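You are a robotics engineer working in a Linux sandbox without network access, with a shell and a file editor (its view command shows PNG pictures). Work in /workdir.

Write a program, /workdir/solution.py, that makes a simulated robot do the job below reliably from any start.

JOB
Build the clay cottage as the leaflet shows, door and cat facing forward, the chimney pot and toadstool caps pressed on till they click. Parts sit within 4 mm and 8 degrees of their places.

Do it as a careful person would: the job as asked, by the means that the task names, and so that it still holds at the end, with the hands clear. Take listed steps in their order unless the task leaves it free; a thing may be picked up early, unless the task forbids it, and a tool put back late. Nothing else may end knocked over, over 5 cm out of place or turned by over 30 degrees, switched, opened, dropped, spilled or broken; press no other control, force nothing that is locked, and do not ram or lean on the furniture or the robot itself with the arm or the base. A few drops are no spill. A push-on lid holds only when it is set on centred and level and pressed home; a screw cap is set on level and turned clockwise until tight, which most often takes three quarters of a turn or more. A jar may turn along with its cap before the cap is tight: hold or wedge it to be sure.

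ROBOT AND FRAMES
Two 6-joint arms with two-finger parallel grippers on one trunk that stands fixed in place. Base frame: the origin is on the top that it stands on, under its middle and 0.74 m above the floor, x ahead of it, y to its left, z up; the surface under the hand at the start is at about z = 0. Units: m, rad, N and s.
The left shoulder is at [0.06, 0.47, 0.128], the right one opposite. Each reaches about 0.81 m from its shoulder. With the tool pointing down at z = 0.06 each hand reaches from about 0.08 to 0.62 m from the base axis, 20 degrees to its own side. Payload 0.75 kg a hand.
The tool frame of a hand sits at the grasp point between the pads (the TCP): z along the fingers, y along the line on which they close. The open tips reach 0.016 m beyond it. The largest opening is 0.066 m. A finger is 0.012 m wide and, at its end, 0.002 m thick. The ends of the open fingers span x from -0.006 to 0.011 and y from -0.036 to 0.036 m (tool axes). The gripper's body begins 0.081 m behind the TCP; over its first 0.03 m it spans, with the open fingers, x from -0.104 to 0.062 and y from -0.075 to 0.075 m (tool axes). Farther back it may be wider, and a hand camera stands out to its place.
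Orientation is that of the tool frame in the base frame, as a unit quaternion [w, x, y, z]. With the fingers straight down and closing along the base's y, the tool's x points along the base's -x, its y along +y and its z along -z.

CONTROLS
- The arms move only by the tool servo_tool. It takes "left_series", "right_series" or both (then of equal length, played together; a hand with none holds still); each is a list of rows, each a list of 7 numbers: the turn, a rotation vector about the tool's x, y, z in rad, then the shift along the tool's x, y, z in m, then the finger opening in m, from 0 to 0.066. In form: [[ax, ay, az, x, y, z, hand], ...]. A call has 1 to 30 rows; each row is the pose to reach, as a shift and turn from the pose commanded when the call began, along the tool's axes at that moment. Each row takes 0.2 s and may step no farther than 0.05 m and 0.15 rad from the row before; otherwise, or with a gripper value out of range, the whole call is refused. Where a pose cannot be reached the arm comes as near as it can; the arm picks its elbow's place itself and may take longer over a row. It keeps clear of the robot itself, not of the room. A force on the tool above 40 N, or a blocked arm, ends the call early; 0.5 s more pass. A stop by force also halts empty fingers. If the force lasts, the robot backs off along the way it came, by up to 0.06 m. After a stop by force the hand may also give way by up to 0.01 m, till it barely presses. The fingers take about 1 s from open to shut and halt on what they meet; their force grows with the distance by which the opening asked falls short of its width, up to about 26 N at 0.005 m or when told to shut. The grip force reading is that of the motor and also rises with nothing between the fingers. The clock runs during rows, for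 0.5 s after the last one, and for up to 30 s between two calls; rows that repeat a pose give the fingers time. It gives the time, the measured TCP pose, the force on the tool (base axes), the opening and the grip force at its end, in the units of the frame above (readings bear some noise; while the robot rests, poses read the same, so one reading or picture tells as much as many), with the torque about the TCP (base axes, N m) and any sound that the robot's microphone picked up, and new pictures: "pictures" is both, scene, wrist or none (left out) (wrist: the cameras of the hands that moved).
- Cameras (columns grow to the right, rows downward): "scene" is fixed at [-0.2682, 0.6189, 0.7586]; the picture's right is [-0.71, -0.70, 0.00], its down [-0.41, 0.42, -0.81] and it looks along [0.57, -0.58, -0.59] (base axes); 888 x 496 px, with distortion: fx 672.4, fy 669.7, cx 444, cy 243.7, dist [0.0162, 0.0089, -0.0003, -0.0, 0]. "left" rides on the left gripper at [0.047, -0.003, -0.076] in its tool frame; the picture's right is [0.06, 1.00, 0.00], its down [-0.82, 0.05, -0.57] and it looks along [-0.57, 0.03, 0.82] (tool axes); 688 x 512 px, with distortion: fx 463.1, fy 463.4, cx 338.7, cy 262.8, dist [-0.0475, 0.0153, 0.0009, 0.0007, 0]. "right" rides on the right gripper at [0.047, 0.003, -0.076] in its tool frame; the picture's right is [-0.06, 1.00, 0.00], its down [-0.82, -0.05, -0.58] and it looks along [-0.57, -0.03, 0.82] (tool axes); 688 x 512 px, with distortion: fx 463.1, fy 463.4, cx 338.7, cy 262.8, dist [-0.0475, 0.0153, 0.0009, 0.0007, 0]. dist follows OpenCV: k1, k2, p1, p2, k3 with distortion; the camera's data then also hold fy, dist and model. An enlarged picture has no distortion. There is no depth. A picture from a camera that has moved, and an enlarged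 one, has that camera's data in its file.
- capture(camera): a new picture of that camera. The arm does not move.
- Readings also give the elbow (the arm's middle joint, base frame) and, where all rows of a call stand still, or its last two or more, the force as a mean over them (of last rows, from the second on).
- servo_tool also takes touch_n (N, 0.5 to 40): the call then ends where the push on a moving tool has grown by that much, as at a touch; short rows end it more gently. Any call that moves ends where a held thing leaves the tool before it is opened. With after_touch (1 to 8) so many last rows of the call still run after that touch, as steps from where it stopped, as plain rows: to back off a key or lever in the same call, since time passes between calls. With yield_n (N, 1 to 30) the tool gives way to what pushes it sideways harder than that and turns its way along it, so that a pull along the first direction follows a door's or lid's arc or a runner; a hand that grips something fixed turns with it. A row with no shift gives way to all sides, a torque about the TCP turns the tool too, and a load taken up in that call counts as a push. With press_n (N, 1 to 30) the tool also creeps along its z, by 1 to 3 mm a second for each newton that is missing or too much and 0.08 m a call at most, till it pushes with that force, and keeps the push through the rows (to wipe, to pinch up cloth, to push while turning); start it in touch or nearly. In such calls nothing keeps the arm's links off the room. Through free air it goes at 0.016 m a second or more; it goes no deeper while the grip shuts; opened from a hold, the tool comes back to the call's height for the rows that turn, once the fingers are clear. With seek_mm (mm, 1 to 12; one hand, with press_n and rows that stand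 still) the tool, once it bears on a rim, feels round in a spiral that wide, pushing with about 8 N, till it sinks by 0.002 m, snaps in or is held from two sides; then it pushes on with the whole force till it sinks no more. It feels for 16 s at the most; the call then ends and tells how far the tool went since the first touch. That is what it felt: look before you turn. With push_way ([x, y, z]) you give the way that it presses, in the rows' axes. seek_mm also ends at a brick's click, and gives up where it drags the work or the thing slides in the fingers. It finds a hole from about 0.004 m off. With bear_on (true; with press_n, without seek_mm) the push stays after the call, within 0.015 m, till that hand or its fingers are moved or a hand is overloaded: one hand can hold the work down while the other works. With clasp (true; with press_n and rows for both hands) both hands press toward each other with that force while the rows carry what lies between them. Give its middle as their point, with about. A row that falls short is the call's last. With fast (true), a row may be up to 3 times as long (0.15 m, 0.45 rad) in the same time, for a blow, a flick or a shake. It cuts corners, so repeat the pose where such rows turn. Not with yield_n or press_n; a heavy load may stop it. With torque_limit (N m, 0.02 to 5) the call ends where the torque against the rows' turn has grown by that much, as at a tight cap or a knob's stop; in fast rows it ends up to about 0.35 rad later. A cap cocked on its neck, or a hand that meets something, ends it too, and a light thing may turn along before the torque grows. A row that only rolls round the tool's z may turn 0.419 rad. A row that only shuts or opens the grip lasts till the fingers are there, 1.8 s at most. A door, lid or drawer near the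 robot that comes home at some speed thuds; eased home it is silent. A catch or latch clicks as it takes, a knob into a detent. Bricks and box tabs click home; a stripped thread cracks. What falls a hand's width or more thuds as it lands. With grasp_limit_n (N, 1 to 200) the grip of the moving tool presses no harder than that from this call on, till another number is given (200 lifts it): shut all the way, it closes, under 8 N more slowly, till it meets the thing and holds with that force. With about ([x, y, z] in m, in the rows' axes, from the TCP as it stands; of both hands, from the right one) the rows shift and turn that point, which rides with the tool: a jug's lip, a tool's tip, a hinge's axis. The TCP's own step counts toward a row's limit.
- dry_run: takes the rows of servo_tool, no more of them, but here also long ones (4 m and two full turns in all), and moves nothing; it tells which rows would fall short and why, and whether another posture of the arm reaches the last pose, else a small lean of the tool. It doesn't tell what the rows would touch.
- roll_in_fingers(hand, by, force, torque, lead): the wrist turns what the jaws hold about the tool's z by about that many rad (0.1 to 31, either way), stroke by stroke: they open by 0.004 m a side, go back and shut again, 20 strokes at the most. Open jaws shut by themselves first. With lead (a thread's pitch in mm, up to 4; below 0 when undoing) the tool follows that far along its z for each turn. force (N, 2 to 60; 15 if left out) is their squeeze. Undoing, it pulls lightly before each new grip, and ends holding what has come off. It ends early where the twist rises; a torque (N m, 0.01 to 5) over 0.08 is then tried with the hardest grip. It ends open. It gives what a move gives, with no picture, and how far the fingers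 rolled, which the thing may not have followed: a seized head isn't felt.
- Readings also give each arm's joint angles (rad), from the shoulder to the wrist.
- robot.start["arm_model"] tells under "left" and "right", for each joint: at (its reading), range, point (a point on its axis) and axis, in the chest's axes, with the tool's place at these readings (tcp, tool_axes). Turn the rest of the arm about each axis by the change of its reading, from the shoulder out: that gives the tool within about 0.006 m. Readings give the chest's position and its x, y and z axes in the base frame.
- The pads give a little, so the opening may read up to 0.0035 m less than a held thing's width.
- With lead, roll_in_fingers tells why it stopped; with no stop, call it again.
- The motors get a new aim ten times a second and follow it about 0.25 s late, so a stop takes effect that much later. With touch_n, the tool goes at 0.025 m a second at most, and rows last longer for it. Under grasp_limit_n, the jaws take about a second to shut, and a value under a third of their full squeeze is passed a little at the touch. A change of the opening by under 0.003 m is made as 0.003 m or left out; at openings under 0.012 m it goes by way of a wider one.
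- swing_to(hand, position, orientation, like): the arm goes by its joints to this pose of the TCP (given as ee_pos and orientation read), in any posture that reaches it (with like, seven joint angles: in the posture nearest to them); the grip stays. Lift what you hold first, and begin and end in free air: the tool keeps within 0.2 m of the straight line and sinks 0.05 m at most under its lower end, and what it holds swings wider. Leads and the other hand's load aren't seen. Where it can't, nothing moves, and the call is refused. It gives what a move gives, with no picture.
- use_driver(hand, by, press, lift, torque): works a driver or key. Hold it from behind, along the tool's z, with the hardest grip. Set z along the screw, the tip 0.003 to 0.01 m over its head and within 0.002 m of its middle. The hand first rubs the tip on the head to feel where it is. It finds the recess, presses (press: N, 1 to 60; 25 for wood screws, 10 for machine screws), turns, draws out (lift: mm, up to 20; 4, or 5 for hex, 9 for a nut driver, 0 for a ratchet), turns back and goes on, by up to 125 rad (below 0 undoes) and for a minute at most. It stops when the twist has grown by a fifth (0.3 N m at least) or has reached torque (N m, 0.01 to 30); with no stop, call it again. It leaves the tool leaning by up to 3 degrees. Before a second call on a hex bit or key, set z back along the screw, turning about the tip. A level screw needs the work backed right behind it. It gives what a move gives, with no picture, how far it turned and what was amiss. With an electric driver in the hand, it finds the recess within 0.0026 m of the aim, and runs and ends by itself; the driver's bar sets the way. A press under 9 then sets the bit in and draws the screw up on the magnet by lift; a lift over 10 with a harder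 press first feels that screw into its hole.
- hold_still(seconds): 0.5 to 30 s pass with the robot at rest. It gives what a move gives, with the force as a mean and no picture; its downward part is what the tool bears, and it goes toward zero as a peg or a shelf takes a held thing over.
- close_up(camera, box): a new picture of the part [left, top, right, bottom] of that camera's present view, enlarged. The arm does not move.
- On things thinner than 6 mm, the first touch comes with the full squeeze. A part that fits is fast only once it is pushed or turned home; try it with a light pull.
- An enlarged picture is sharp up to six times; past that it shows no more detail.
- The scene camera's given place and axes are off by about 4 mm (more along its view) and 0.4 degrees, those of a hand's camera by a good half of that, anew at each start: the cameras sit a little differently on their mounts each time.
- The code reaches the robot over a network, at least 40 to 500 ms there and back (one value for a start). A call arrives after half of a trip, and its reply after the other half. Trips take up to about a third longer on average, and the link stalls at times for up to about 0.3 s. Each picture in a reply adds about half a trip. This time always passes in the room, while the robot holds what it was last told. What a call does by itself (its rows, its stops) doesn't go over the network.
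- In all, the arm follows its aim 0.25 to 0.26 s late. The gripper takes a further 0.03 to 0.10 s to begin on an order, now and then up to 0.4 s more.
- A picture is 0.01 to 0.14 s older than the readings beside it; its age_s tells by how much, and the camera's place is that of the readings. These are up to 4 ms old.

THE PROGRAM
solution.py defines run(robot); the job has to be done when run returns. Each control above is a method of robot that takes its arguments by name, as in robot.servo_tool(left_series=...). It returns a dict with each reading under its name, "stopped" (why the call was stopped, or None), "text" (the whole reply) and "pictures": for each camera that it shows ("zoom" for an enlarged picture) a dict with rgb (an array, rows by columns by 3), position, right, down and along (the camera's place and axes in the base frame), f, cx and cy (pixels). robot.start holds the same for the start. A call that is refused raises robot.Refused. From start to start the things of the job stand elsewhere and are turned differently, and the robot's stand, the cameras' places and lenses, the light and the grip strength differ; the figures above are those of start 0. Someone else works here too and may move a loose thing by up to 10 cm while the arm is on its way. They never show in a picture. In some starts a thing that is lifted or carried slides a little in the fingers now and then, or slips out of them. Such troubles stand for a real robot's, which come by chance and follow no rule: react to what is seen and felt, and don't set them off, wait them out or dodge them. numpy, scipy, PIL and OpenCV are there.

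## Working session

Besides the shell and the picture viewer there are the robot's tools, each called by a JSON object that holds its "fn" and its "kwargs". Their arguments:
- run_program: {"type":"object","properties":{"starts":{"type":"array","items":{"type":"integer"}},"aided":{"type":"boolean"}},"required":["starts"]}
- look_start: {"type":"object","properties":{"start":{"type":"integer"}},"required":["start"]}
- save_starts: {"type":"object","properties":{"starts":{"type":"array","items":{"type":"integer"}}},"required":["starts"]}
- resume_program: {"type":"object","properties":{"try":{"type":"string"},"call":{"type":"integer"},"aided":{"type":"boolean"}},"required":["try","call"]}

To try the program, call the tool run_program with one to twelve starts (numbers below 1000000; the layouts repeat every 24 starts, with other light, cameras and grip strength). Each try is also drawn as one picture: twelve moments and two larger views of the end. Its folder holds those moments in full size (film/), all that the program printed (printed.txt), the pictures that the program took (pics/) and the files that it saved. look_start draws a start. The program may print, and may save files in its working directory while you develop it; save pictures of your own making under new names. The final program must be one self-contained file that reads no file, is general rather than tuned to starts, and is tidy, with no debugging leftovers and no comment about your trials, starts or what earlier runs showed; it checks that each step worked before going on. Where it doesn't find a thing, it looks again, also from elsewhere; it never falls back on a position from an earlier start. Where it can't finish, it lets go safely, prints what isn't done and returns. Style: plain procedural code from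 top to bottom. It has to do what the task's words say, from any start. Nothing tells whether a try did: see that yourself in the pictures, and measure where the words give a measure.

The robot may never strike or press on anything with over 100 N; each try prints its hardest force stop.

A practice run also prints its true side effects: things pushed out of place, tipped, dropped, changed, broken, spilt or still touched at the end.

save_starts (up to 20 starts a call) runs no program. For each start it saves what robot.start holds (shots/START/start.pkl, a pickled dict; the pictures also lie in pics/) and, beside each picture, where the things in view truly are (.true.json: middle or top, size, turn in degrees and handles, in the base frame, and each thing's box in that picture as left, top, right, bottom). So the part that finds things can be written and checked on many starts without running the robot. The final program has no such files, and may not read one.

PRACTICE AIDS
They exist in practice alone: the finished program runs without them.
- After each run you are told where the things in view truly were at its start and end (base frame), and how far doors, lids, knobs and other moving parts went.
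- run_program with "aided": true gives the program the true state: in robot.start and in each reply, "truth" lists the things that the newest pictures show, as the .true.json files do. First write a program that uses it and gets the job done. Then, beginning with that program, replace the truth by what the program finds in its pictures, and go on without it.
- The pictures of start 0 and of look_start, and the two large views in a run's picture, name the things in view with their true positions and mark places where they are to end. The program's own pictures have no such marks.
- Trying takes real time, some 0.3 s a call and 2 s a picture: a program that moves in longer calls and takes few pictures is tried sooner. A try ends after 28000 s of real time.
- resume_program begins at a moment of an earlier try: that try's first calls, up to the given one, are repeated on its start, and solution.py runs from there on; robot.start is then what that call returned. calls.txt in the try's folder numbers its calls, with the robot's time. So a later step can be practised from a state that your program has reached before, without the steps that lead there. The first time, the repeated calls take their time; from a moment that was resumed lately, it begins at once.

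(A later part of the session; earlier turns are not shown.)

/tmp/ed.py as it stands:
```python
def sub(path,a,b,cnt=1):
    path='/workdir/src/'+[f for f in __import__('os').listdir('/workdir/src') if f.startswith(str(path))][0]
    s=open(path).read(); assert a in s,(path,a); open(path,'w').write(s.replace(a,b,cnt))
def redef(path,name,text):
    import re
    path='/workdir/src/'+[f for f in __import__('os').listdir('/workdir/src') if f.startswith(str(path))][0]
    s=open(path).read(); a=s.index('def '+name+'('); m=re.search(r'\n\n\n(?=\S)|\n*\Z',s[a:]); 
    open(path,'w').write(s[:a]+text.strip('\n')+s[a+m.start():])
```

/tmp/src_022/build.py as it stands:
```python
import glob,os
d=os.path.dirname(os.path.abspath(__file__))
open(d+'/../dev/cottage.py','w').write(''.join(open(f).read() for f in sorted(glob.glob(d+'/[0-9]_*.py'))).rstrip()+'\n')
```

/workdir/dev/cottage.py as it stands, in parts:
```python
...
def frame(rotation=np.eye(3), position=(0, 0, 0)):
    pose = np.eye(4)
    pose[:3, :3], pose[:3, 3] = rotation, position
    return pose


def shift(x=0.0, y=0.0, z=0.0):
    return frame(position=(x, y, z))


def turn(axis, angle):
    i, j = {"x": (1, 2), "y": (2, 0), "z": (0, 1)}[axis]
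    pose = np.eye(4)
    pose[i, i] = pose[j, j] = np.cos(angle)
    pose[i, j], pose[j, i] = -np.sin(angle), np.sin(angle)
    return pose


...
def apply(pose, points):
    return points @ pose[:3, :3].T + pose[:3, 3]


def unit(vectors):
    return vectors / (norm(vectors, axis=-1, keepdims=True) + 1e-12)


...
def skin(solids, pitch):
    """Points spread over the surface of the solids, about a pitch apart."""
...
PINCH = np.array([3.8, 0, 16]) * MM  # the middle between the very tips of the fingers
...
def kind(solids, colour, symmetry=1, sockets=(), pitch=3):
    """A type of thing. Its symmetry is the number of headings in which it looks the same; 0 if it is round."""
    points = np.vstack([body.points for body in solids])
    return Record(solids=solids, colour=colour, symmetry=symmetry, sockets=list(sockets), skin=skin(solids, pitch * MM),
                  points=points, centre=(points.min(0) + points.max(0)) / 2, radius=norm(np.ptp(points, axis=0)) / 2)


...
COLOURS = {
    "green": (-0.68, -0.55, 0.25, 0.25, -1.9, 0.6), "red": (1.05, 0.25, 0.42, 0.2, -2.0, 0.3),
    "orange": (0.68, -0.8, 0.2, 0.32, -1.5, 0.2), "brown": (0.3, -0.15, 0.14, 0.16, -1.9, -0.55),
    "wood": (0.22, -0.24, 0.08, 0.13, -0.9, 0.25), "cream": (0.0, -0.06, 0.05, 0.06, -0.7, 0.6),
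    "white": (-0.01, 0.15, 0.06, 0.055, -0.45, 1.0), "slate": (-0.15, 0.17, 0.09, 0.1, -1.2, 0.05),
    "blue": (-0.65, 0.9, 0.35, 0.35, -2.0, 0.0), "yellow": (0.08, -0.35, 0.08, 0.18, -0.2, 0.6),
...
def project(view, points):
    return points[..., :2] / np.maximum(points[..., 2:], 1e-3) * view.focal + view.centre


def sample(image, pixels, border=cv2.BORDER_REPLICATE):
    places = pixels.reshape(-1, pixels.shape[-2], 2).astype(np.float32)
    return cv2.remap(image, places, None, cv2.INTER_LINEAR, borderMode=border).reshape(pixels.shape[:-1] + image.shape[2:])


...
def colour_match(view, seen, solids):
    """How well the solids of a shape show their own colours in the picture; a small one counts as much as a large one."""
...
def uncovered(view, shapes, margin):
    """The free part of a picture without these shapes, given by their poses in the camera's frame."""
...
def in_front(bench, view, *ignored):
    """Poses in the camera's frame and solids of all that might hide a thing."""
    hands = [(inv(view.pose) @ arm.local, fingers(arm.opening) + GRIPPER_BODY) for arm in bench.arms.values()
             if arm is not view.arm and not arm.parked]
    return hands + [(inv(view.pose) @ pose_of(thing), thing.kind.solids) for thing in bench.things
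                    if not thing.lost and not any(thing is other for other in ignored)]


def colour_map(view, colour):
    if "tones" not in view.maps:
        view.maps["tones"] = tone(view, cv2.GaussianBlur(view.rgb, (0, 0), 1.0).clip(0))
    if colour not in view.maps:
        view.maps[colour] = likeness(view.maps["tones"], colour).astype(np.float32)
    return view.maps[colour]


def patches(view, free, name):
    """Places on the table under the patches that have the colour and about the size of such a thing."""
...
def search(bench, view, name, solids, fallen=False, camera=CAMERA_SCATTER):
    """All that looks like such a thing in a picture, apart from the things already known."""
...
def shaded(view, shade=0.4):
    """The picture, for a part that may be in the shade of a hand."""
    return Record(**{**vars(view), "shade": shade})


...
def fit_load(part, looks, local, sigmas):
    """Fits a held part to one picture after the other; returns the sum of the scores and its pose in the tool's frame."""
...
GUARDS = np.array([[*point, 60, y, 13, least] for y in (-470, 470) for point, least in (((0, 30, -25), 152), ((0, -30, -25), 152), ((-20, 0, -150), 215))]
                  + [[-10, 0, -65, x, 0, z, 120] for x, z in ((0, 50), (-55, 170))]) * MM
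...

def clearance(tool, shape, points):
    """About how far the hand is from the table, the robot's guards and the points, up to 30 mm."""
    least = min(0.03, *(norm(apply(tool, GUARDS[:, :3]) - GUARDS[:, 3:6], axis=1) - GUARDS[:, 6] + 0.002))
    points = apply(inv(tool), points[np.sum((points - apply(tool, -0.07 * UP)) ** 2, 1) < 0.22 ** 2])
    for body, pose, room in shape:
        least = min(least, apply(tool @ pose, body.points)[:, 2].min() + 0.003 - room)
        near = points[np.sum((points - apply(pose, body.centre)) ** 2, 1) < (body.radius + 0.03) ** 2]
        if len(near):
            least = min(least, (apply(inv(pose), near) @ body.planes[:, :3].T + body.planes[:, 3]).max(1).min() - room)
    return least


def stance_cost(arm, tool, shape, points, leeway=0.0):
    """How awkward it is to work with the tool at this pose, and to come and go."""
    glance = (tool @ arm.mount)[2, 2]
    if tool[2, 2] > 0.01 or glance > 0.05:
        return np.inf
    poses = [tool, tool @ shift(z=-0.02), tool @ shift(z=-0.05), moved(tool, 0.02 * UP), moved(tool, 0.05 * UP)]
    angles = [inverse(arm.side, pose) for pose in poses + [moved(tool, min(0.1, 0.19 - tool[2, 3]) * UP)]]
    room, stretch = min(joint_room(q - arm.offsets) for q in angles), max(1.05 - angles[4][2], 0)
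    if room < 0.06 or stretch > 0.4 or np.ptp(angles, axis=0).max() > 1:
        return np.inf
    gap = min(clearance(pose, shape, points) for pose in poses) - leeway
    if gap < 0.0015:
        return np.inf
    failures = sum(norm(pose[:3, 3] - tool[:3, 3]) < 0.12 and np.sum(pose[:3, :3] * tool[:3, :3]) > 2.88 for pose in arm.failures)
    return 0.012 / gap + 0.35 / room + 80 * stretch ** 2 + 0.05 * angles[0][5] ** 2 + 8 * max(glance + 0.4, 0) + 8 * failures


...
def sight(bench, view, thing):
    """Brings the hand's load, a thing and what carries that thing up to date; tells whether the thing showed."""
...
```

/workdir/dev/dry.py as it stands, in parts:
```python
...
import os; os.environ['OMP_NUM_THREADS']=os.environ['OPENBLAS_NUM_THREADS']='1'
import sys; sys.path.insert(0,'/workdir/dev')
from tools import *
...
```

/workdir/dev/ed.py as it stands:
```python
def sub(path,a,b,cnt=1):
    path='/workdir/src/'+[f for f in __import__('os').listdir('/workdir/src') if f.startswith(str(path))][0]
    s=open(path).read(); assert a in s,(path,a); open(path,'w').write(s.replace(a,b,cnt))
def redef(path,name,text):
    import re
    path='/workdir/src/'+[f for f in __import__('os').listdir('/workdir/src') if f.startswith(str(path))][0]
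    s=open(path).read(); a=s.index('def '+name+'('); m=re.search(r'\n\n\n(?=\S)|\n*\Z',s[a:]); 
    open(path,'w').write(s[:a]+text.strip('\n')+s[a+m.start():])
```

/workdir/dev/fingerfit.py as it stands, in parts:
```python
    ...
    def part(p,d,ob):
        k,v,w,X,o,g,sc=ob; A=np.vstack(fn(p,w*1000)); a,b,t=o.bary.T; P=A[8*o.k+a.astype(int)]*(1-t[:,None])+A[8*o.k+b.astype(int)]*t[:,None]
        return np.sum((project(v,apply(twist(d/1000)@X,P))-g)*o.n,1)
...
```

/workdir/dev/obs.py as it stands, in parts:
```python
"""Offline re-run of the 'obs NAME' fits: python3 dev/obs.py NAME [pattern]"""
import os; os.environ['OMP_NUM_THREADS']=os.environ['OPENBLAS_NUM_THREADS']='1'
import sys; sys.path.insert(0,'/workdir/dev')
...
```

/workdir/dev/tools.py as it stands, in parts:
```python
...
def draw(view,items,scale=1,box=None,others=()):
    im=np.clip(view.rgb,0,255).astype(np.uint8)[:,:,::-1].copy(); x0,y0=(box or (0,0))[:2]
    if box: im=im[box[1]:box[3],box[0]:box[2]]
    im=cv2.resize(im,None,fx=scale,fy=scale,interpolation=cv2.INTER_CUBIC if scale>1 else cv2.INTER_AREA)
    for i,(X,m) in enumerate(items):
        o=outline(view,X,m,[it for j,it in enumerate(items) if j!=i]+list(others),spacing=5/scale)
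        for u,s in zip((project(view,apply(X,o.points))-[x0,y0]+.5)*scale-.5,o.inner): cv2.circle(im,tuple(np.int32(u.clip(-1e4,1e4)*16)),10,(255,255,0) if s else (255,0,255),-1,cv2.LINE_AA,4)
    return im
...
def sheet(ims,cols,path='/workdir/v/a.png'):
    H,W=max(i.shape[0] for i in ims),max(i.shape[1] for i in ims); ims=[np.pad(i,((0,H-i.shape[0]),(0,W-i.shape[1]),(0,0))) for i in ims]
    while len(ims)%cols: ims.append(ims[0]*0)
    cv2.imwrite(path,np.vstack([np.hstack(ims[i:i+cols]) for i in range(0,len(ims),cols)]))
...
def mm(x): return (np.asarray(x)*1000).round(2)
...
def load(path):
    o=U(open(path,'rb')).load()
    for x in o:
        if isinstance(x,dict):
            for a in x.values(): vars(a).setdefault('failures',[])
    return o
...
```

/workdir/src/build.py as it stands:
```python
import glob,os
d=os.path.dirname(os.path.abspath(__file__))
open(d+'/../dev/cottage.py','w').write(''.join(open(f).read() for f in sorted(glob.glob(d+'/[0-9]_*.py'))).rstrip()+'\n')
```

```bash
cd /workdir; cat > /tmp/e.py <<'E'
import sys; sys.path.insert(0,'/workdir/dev')
from ed import *
sub(6,'''def clearance(tool''','''def guard_room(tool):
    """How far the hand is from where the controller stops it, give or take 15 mm."""
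    return np.min(norm(apply(tool, GUARDS[:, :3]) - GUARDS[:, 3:6], axis=1) - GUARDS[:, 6])


def clearance(tool''')
sub(6,'''min(0.03, *(norm(apply(tool, GUARDS[:, :3]) - GUARDS[:, 3:6], axis=1) - GUARDS[:, 6] + 0.002))''','''min(0.03, guard_room(tool) + 0.018)''')
sub(6,'''    return 0.012 / gap + 0.35 / room + 80 * stretch ** 2 + 0.05 * angles[0][5] ** 2 + 8 * max(glance + 0.4, 0) + 8 * failures
''','''    cramped = 0.012 / gap + 0.35 / room + 80 * stretch ** 2 + 300 * max(0.012 - guard_room(tool), 0)
    return cramped + 0.05 * angles[0][5] ** 2 + 8 * max(glance + 0.4, 0) + 8 * failures
''')
E
python3 /tmp/e.py; python3 src/build.py; (timeout 500 python3 dev/dry.py 21 18  > /tmp/d1.txt 2>&1 & timeout 500 python3 dev/dry.py 19 11 > /tmp/d2.txt 2>&1; wait); cat /tmp/d1.txt /tmp/d2.txt
```

```text
21 86s wallR30:10 wallL0:2>rack roofL20:3>table catR20:12 fenceR40:8
18 83s wallR30:10 wallL0:2>rack potR90:12>table
19 72s lightR10:9 wallL0:2>rack catR10:10 fenceL0:3>rack
11 106s lightL0:3>table wallL30:10 wallL0:2>rack wallL0:2>rack roofL0:2>table potR55:8 fenceL0:2>rack fenceL0:2>rack
```

```bash
cd /workdir; cat > dev/fall_algo.py <<'E'
LOOK_ALIKE = {"white": ("cream", "steel"), "cream": ("white", "steel"), "slate": ("steel",)}


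def evidence(bench, view, colour):
    """Where the picture has a colour that the known things do not account for, and where they or the fingers block the sight."""
    known, alike = in_front(bench, view), (colour, *LOOK_ALIKE.get(colour, ()))
    own = colour_map(view, colour) * (1 - colour_map(view, "table") * (colour in ("cream", "white")))
    own *= uncovered(view, [(seen, [body for body in solids if body.colour in alike]) for seen, solids in known], 2)
    standing = [(seen, [body for body in solids if body.colour not in ("green", "wood")]) for seen, solids in known]
    return own, 1 - uncovered(view, standing, 0)


def tumble(bench, views, sort, start):
    """The pose near a point in which a part best fills the patches of its colours in the pictures, by a narrowing random search."""
    random, bodies = np.random.default_rng(0), [body for body in sort.solids if not body.flat]
    clouds = {colour: skin([body for body in bodies if body.colour == colour], sort.radius / 3.5) - sort.centre for colour in {body.colour for body in bodies}}
    maps = []
    for view in views:
        seen = {colour: evidence(bench, view, colour) for colour in {body.colour for body in sort.solids}}
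        any_own = np.max([own for own, _ in seen.values()], 0)
        maps.append({colour: np.maximum(0.6 * any_own + 0.4 * seen[colour][0] * (len(clouds) > 1) + 0.4 * any_own * (len(clouds) == 1), 0.3 * seen[colour][1]) for colour in clouds})
    ray = unit(views[0].pose[:3, 3] - start)
    middles = start + ray * random.uniform(-0.03, 0.07, (4000, 1)) + random.normal(0, sort.radius / 4, (4000, 3))
    turns = Rotation.random(4000, 0)
    for width in np.geomspace(0.3, 0.02, 9):
        worth, matrices = np.zeros(len(middles)), turns.as_matrix()
        for colour, cloud in clouds.items():
            points = (middles[:, None] + 0.93 * cloud @ matrices.transpose(0, 2, 1)).astype(np.float32)
            worth -= 30 * len(views) * np.maximum(-points[..., 2], 0).sum(1)
            for view, images in zip(views, maps):
                blur = 0.4 * width * sort.radius * view.focal / norm(view.pose[:3, 3] - start)
                worth += sample(cv2.GaussianBlur(images[colour], (0, 0), blur), project(view, apply(inv(view.pose).astype(np.float32), points))).sum(1)
        best = np.argsort(-worth)[:60]
        pose, score = frame(matrices[best[0]], middles[best[0]]) @ shift(*-sort.centre), worth[best[0]]
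        again, jitter = np.r_[best, np.repeat(best, 25)], np.r_[np.zeros((60, 6)), random.normal(0, width, (1500, 6))]
        middles, turns = middles[again] + jitter[:, :3] * sort.radius / 2, Rotation.from_rotvec(jitter[:, 3:]) * turns[again]
    return score / len(views) / sum(map(len, clouds.values())), pose


FLIPS = [turn("z", k * np.pi / 2) @ turn("x", over) for k in range(4) for over in (0, np.pi)]


def fit_loose(bench, views, part, guess):
    """Fits a part to the pictures from a rough pose, also turned over or round; returns the mean score and its pose."""
    sort, pivot = part.kind, shift(*apply(guess, part.kind.centre) - PINCH)
    looks = [(shaded(view), inv(view.pose) @ pivot, in_front(bench, view, part)) for view in views]
    fits = []
    for flip in FLIPS[:2] if sort.symmetry == 0 else FLIPS:
        local = inv(pivot) @ guess @ shift(*sort.centre) @ flip @ shift(*-sort.centre)
        for sigmas in ((2.5, 2.5, 2.5, 6, 6, 6), (0.8, 0.8, 0.8, 2, 2, 2)):
            worth, local = fit_load(part, looks, local, sigmas)
        match = np.mean([colour_match(view, tool @ local, sort.solids) for view, tool, _ in looks])
        fits.append((worth / len(views), match, pivot @ local))
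    return max(fits, key=lambda fit: fit[0] + fit[1] / 2)
E
cat > dev/fall.py <<'E'
import os; os.environ['OMP_NUM_THREADS']=os.environ['OPENBLAS_NUM_THREADS']='1'
import sys; sys.path.insert(0,'/workdir/dev')
from tools import *
cv2.setNumThreads(1)
COLOURS['table']=(0,0,.05,.05,-.6,.05)
exec(open('/workdir/dev/fall_algo.py').read())
NM={'light':'light','log':'log','door':'door','wall':'window','roof':'roof','pot':'pot','stem':'stem','cap':'cap','cat':'cat','fence':'fence'}
ims=[]
for run in sys.argv[1:]:
  junk=[]
  for f in sorted(glob.glob('/workdir/runs/%s/dr/*.pkl'%run)):
    arms,things,p,views,truths=load(f); b=Record(arms=arms,things=things+junk); t0=time.time()
    for a in arms.values(): a.parked=True
    for v in views: v.rgb=v.rgb.astype(np.float32); v.free=v.free.astype(np.float32)
    res=[]; tried=[]
    for k,v in enumerate(views):
        own=evidence(b,v,p.kind.colour)[0]; v.maps['keep']=v.maps[p.kind.colour]; v.maps[p.kind.colour]=own
        pl=patches(v,v.free,p.name); v.maps[p.kind.colour]=v.maps['keep']
        for x in pl:
            if all(norm(x-y)>.025 for y in tried):
                tried.append(x); s,pose=tumble(b,views[k:]+views[:k],p.kind,np.r_[x,p.kind.centre[2]])
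                if s>.3: res.append((s,)+fit_loose(b,views,p,pose))
    res.sort(key=lambda r:-r[1]-r[2]/2)
    if not res: print(f[-22:],'NONE',len(tried)); continue
    s,w,m,pose=res[0]; c=apply(pose,p.kind.centre)
    T=[t for t in truths if NM[p.name] in t['name']]; t=min(T,key=lambda t:norm(t['centre']-c)) if T else None
    print(f[-22:-4].ljust(18),'n%d fill %.2f s %.2f col %.2f'%(len(tried),s,w,m),'tilt %.0f'%np.degrees(np.arccos(pose[2,2])),t and (mm(c-t['centre']).round(1),t['tilt']),'others',[(round(r[0],2),round(r[1],2)) for r in res[1:] if norm(apply(r[3],p.kind.centre)-c)>.02][:2],'%.0fs'%(time.time()-t0),flush=True)
    p.local,p.lost=pose,False; junk.append(p)
    for v in views[:2]:
        u=project(v,apply(inv(v.pose),c)).astype(int).clip(60,[628,452]); ims.append(draw(v,[(inv(v.pose)@pose,p.kind.solids)],1.5,(u[0]-60,u[1]-60,u[0]+60,u[1]+60)))
sheet(ims,8,'/workdir/v/%s.png'%sys.argv[1][-2:])
E
(timeout 560 python3 dev/fall.py 025_start15 025_start22 > /tmp/d1.txt 2>&1 & timeout 560 python3 dev/fall.py 025_start17 025_start21 > /tmp/d2.txt 2>&1; wait); cat /tmp/d1.txt /tmp/d2.txt | sed 's/np.float64//g; s/array//'
```

```text
tart15/dr/00_light n2 fill 0.76 s 0.17 col 0.54 tilt 82 (([ 5.6,  0. , -8.6]), 0) others [((0.43), 0.05)] 1s
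_start15/dr/01_log n3 fill 0.96 s 0.30 col 0.97 tilt 137 (([  6.6, -12.7,  19.4]), 90) others [((0.32), 0.11), ((0.37), 0.0)] 1s
_start15/dr/02_log n11 fill 0.99 s 0.62 col 0.98 tilt 89 (([2.2, 3.9, 0.5]), 90) others [((0.5), 0.46), ((0.5), 0.24)] 3s
start15/dr/03_door n3 fill 0.40 s 0.07 col 0.97 tilt 152 (([-7.4, -3.3, 17.1]), 90) others [] 5s
start15/dr/04_wall n2 fill 0.52 s 0.06 col 0.88 tilt 113 (([ 3.9, -5.6, 16.3]), 100) others [] 3s
start15/dr/05_roof n5 fill 0.79 s 0.64 col 0.93 tilt 1 (([-1.3,  6.4,  0.1]), 0) others [((0.41), 0.04)] 10s
_start15/dr/06_pot n1 fill 0.69 s 0.31 col 0.67 tilt 39 None others [] 1s
start15/dr/07_stem n5 fill 0.63 s 0.58 col 0.88 tilt 1 (([ 2.2,  4.3, -1. ]), 0) others [((0.69), 0.23), ((0.64), 0.18)] 2s
_start15/dr/08_cap n1 fill 0.81 s 0.60 col 0.88 tilt 90 None others [] 1s
_start15/dr/09_cap n5 fill 0.87 s 0.49 col 0.87 tilt 119 None others [((0.4), 0.21), ((0.44), 0.19)] 2s
_start15/dr/10_cat n1 fill 0.80 s 0.42 col 0.76 tilt 94 (([1.1, 5.4, 1.6]), 87) others [] 2s
tart15/dr/11_fence n6 fill 0.86 s 0.22 col 0.93 tilt 75 (([17.8, -1.8, 19.1]), 90) others [((0.47), 0.22), ((0.35), 0.1)] 8s
tart22/dr/00_light n3 fill 0.71 s 0.62 col 0.97 tilt 34 (([ 4.6,  3.3, -1.2]), 35) others [((0.54), 0.1), ((0.46), 0.07)] 1s
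_start22/dr/01_log n8 fill 1.00 s 0.58 col 1.00 tilt 67 (([ 8.2,  3.7, -1.6]), 68) others [((0.9), 0.16), ((0.66), 0.28)] 3s
_start22/dr/02_log n7 fill 0.99 s 0.61 col 1.00 tilt 90 (([ 7.7,  5.4, -0.3]), 90) others [((0.55), 0.29), ((0.62), 0.25)] 2s
start22/dr/03_door n2 fill 0.38 s 0.15 col 0.74 tilt 168 (([25.1,  0.6, 13.4]), 90) others [] 3s
tart17/dr/00_light n3 fill 0.79 s 0.09 col 0.76 tilt 81 (([-0.2, -4.5,  0.4]), 0) others [((0.54), 0.11), ((0.55), 0.1)] 2s
_start17/dr/01_log n8 fill 0.88 s 0.15 col 0.86 tilt 37 (([ 5.4, -5.9, 14.1]), 90) others [((0.54), 0.23), ((0.54), 0.22)] 2s
_start17/dr/02_log n6 fill 0.71 s 0.61 col 0.91 tilt 0 (([-3.6,  0.2, -0.6]), 0) others [((0.69), 0.08), ((0.5), 0.34)] 1s
start17/dr/03_door n2 fill 0.44 s 0.22 col 0.82 tilt 16 (([11.4,  5.9, 10.6]), 90) others [] 3s
start17/dr/04_wall n2 fill 0.51 s 0.25 col 0.39 tilt 175 (([117.2,  46.6,  -8.2]), 0) others [((0.56), 0.05)] 3s
start17/dr/05_roof n3 fill 0.83 s 0.67 col 0.99 tilt 6 (([-3.7,  0.3, -0.3]), 6) others [((0.38), 0.05), ((0.38), 0.06)] 7s
_start17/dr/06_pot n1 fill 0.65 s 0.38 col 0.71 tilt 107 None others [] 1s
start17/dr/07_stem n5 fill 0.82 s 0.36 col 0.98 tilt 54 (([-0.1, -4.7,  8.6]), 90) others [((0.67), 0.22), ((0.4), 0.08)] 2s
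_start17/dr/08_cap n2 fill 0.95 s 0.54 col 0.99 tilt 58 None others [((0.76), 0.14)] 1s
_start17/dr/09_cap n4 fill 0.94 s 0.47 col 0.98 tilt 93 None others [((0.76), 0.24), ((0.75), 0.0)] 1s
_start17/dr/10_cat n1 fill 0.75 s 0.48 col 0.75 tilt 90 (([-3.4, -0.9,  0.4]), 94) others [] 3s
tart17/dr/11_fence n7 fill 0.44 s 0.48 col 0.87 tilt 82 (([-14.4,  -3.1,  -8.9]), 82) others [((0.46), 0.15), ((0.39), 0.24)] 10s
tart21/dr/00_light n2 fill 0.81 s 0.14 col 0.60 tilt 75 (([ 5.3, -5.1, -4.3]), 0) others [((0.42), 0.0)] 1s
_start21/dr/01_log n9 fill 0.85 s 0.67 col 0.97 tilt 180 (([-0.7, -1.3, -0.5]), 0) others [((0.47), 0.2), ((0.48), 0.18)] 2s
_start21/dr/02_log n6 fill 0.95 s 0.72 col 0.99 tilt 107 (([-0.3, -1. , -1. ]), 73) others [((0.69), 0.06), ((0.46), 0.06)] 1s
start21/dr/03_door n1 fill 0.51 s 0.09 col 0.80 tilt 23 (([ 9.7, -6.2, 31.1]), 91) others [] 1s
start21/dr/04_wall n3 fill 0.45 s 0.67 col 0.89 tilt 1 (([-0.8, -0.4, -1.6]), 0) others [((0.5), 0.11)] 4s
start21/dr/05_roof n2 fill 0.84 s 0.68 col 0.99 tilt 0 (([-0.3, -1.6, -0.1]), 0) others [] 5s
_start21/dr/06_pot n1 fill 0.82 s 0.46 col 0.93 tilt 148 (([-2. , -3.1,  3.9]), 89) others [] 1s
start21/dr/07_stem n2 fill 0.89 s 0.45 col 0.99 tilt 119 (([-1.9, -3.6,  0.3]), 90) others [((0.46), 0.07)] 1s
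_start21/dr/08_cap n1 fill 0.88 s 0.49 col 0.91 tilt 92 (([-206.7,  102. ,   39.8]), 0) others [] 1s
_start21/dr/09_cap n2 fill 0.96 s 0.59 col 0.98 tilt 74 (([-8.7,  3. ,  3.1]), 170) others [((0.44), 0.57)] 1s
```

```bash
cd /workdir; cat > /tmp/v.py <<'E'
import sys; sys.path.insert(0,'/workdir/dev')
from tools import *
COLOURS['table']=(0,0,.05,.05,-.6,.05)
exec(open('/workdir/dev/fall_algo.py').read())
ims=[]
for f in ['15/dr/03_door','15/dr/04_wall','17/dr/04_wall','21/dr/03_door','22/dr/03_door','17/dr/00_light']:
    arms,things,p,views,truths=load('/workdir/runs/025_start%s.pkl'%f); b=Record(arms=arms,things=things)
    for a in arms.values(): a.parked=True
    v=views[1]; v.rgb=v.rgb.astype(np.float32); v.free=v.free.astype(np.float32)
    own=evidence(b,v,p.kind.colour)[0]; t=v.maps['tones']
    k=(own>.3)&(t[...,2]>.1); print(f,v.table,np.percentile(t[k][:,:3],[10,50,90],axis=0).T.round(2).tolist())
    ims+=[cv2.resize(x,None,fx=.5,fy=.5) for x in (v.rgb[:,:,::-1].astype(np.uint8),np.dstack([own*255]*3).astype(np.uint8))]
sheet(ims,4)
E
python3 /tmp/v.py
```

```text
15/dr/03_door [133.32 137.04 112.48] [[-0.0, -0.0, 0.0], [-0.0, -0.0, 0.0], [0.3, 0.32, 0.34]]
15/dr/04_wall [142.6  146.76 120.6 ] [[-0.01, -0.0, 0.0], [-0.01, 0.0, 0.01], [0.27, 0.3, 0.34]]
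17/dr/04_wall [137.6  153.16 132.28] [[-0.01, -0.01, -0.0], [-0.0, 0.0, 0.01], [0.28, 0.31, 0.33]]
21/dr/03_door [141.04 150.32 124.96] [[-0.0, 0.0, 0.01], [0.01, 0.01, 0.02], [0.31, 0.34, 0.38]]
22/dr/03_door [147.92 154.28 126.96] [[-0.01, -0.0, 0.0], [-0.0, 0.0, 0.01], [0.29, 0.32, 0.34]]
17/dr/00_light [128.84 143.92 123.96] [[-0.05, -0.04, -0.03], [0.12, 0.13, 0.13], [0.21, 0.33, 0.39]]
```

View /workdir/v/a.png

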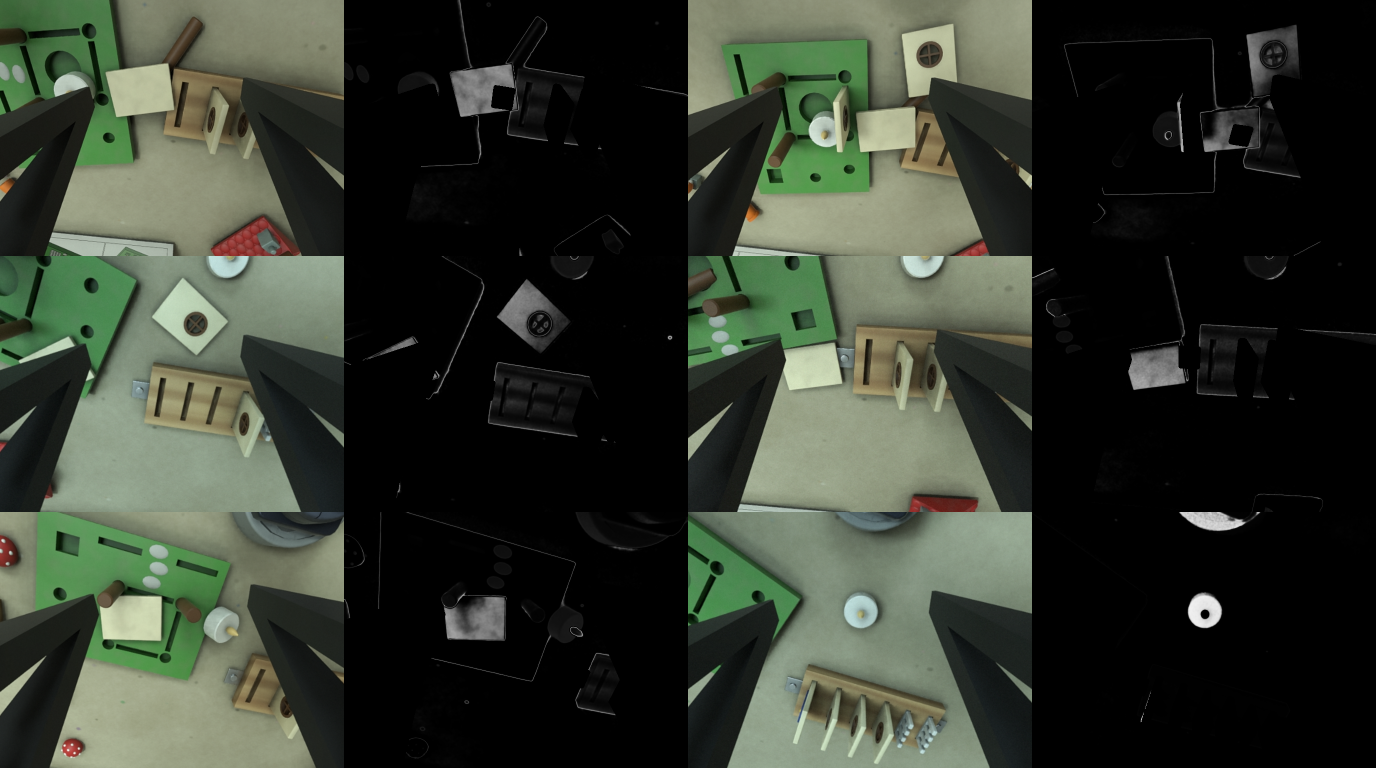

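```bash
cd /workdir; ls; wc -l src/*; cat solution.py; cat dev/devrun.py
```

```text
dev
pics
runs
shots
solution.py
src
start0
v
  144 src/1_geometry.py
  174 src/2_shapes.py
  202 src/3_vision.py
  134 src/4_arms.py
  362 src/5_world.py
  232 src/6_plans.py
  415 src/7_handling.py
  148 src/8_job.py
    3 src/build.py
 1814 total
import sys; sys.path.insert(0,'/workdir/dev')
import refuse
def run(robot): refuse.go(robot)
import os; os.environ['OMP_NUM_THREADS']=os.environ['OPENBLAS_NUM_THREADS']='1'
import sys; sys.path.insert(0,'/workdir/dev')
from tools import *
cv2.setNumThreads(1)
def go(robot,state=None,hook=None):
    R=Log(robot); B=[]; survey0=C.survey
    def sv(b):
        B.append(b)
        if state:
            old=resume(robot,state); b.arms,b.things=old.arms,old.things; R.base=old.robot.base; note(b,robot.start)
        C.survey=survey0; instrument(b)
        if hook: hook(b)
        if not state: C.survey(b)
    C.survey=sv
    if state: na=C.new_arm; C.new_arm=lambda side,start: Record(side=side,offsets=np.zeros(6))
    try: C.run(R)
    finally:
        flush(B[0]); pickle.dump(R.calls,open('calls.pkl','wb')); print('calls',len(R.calls),'clock',R.last['clock'])
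```

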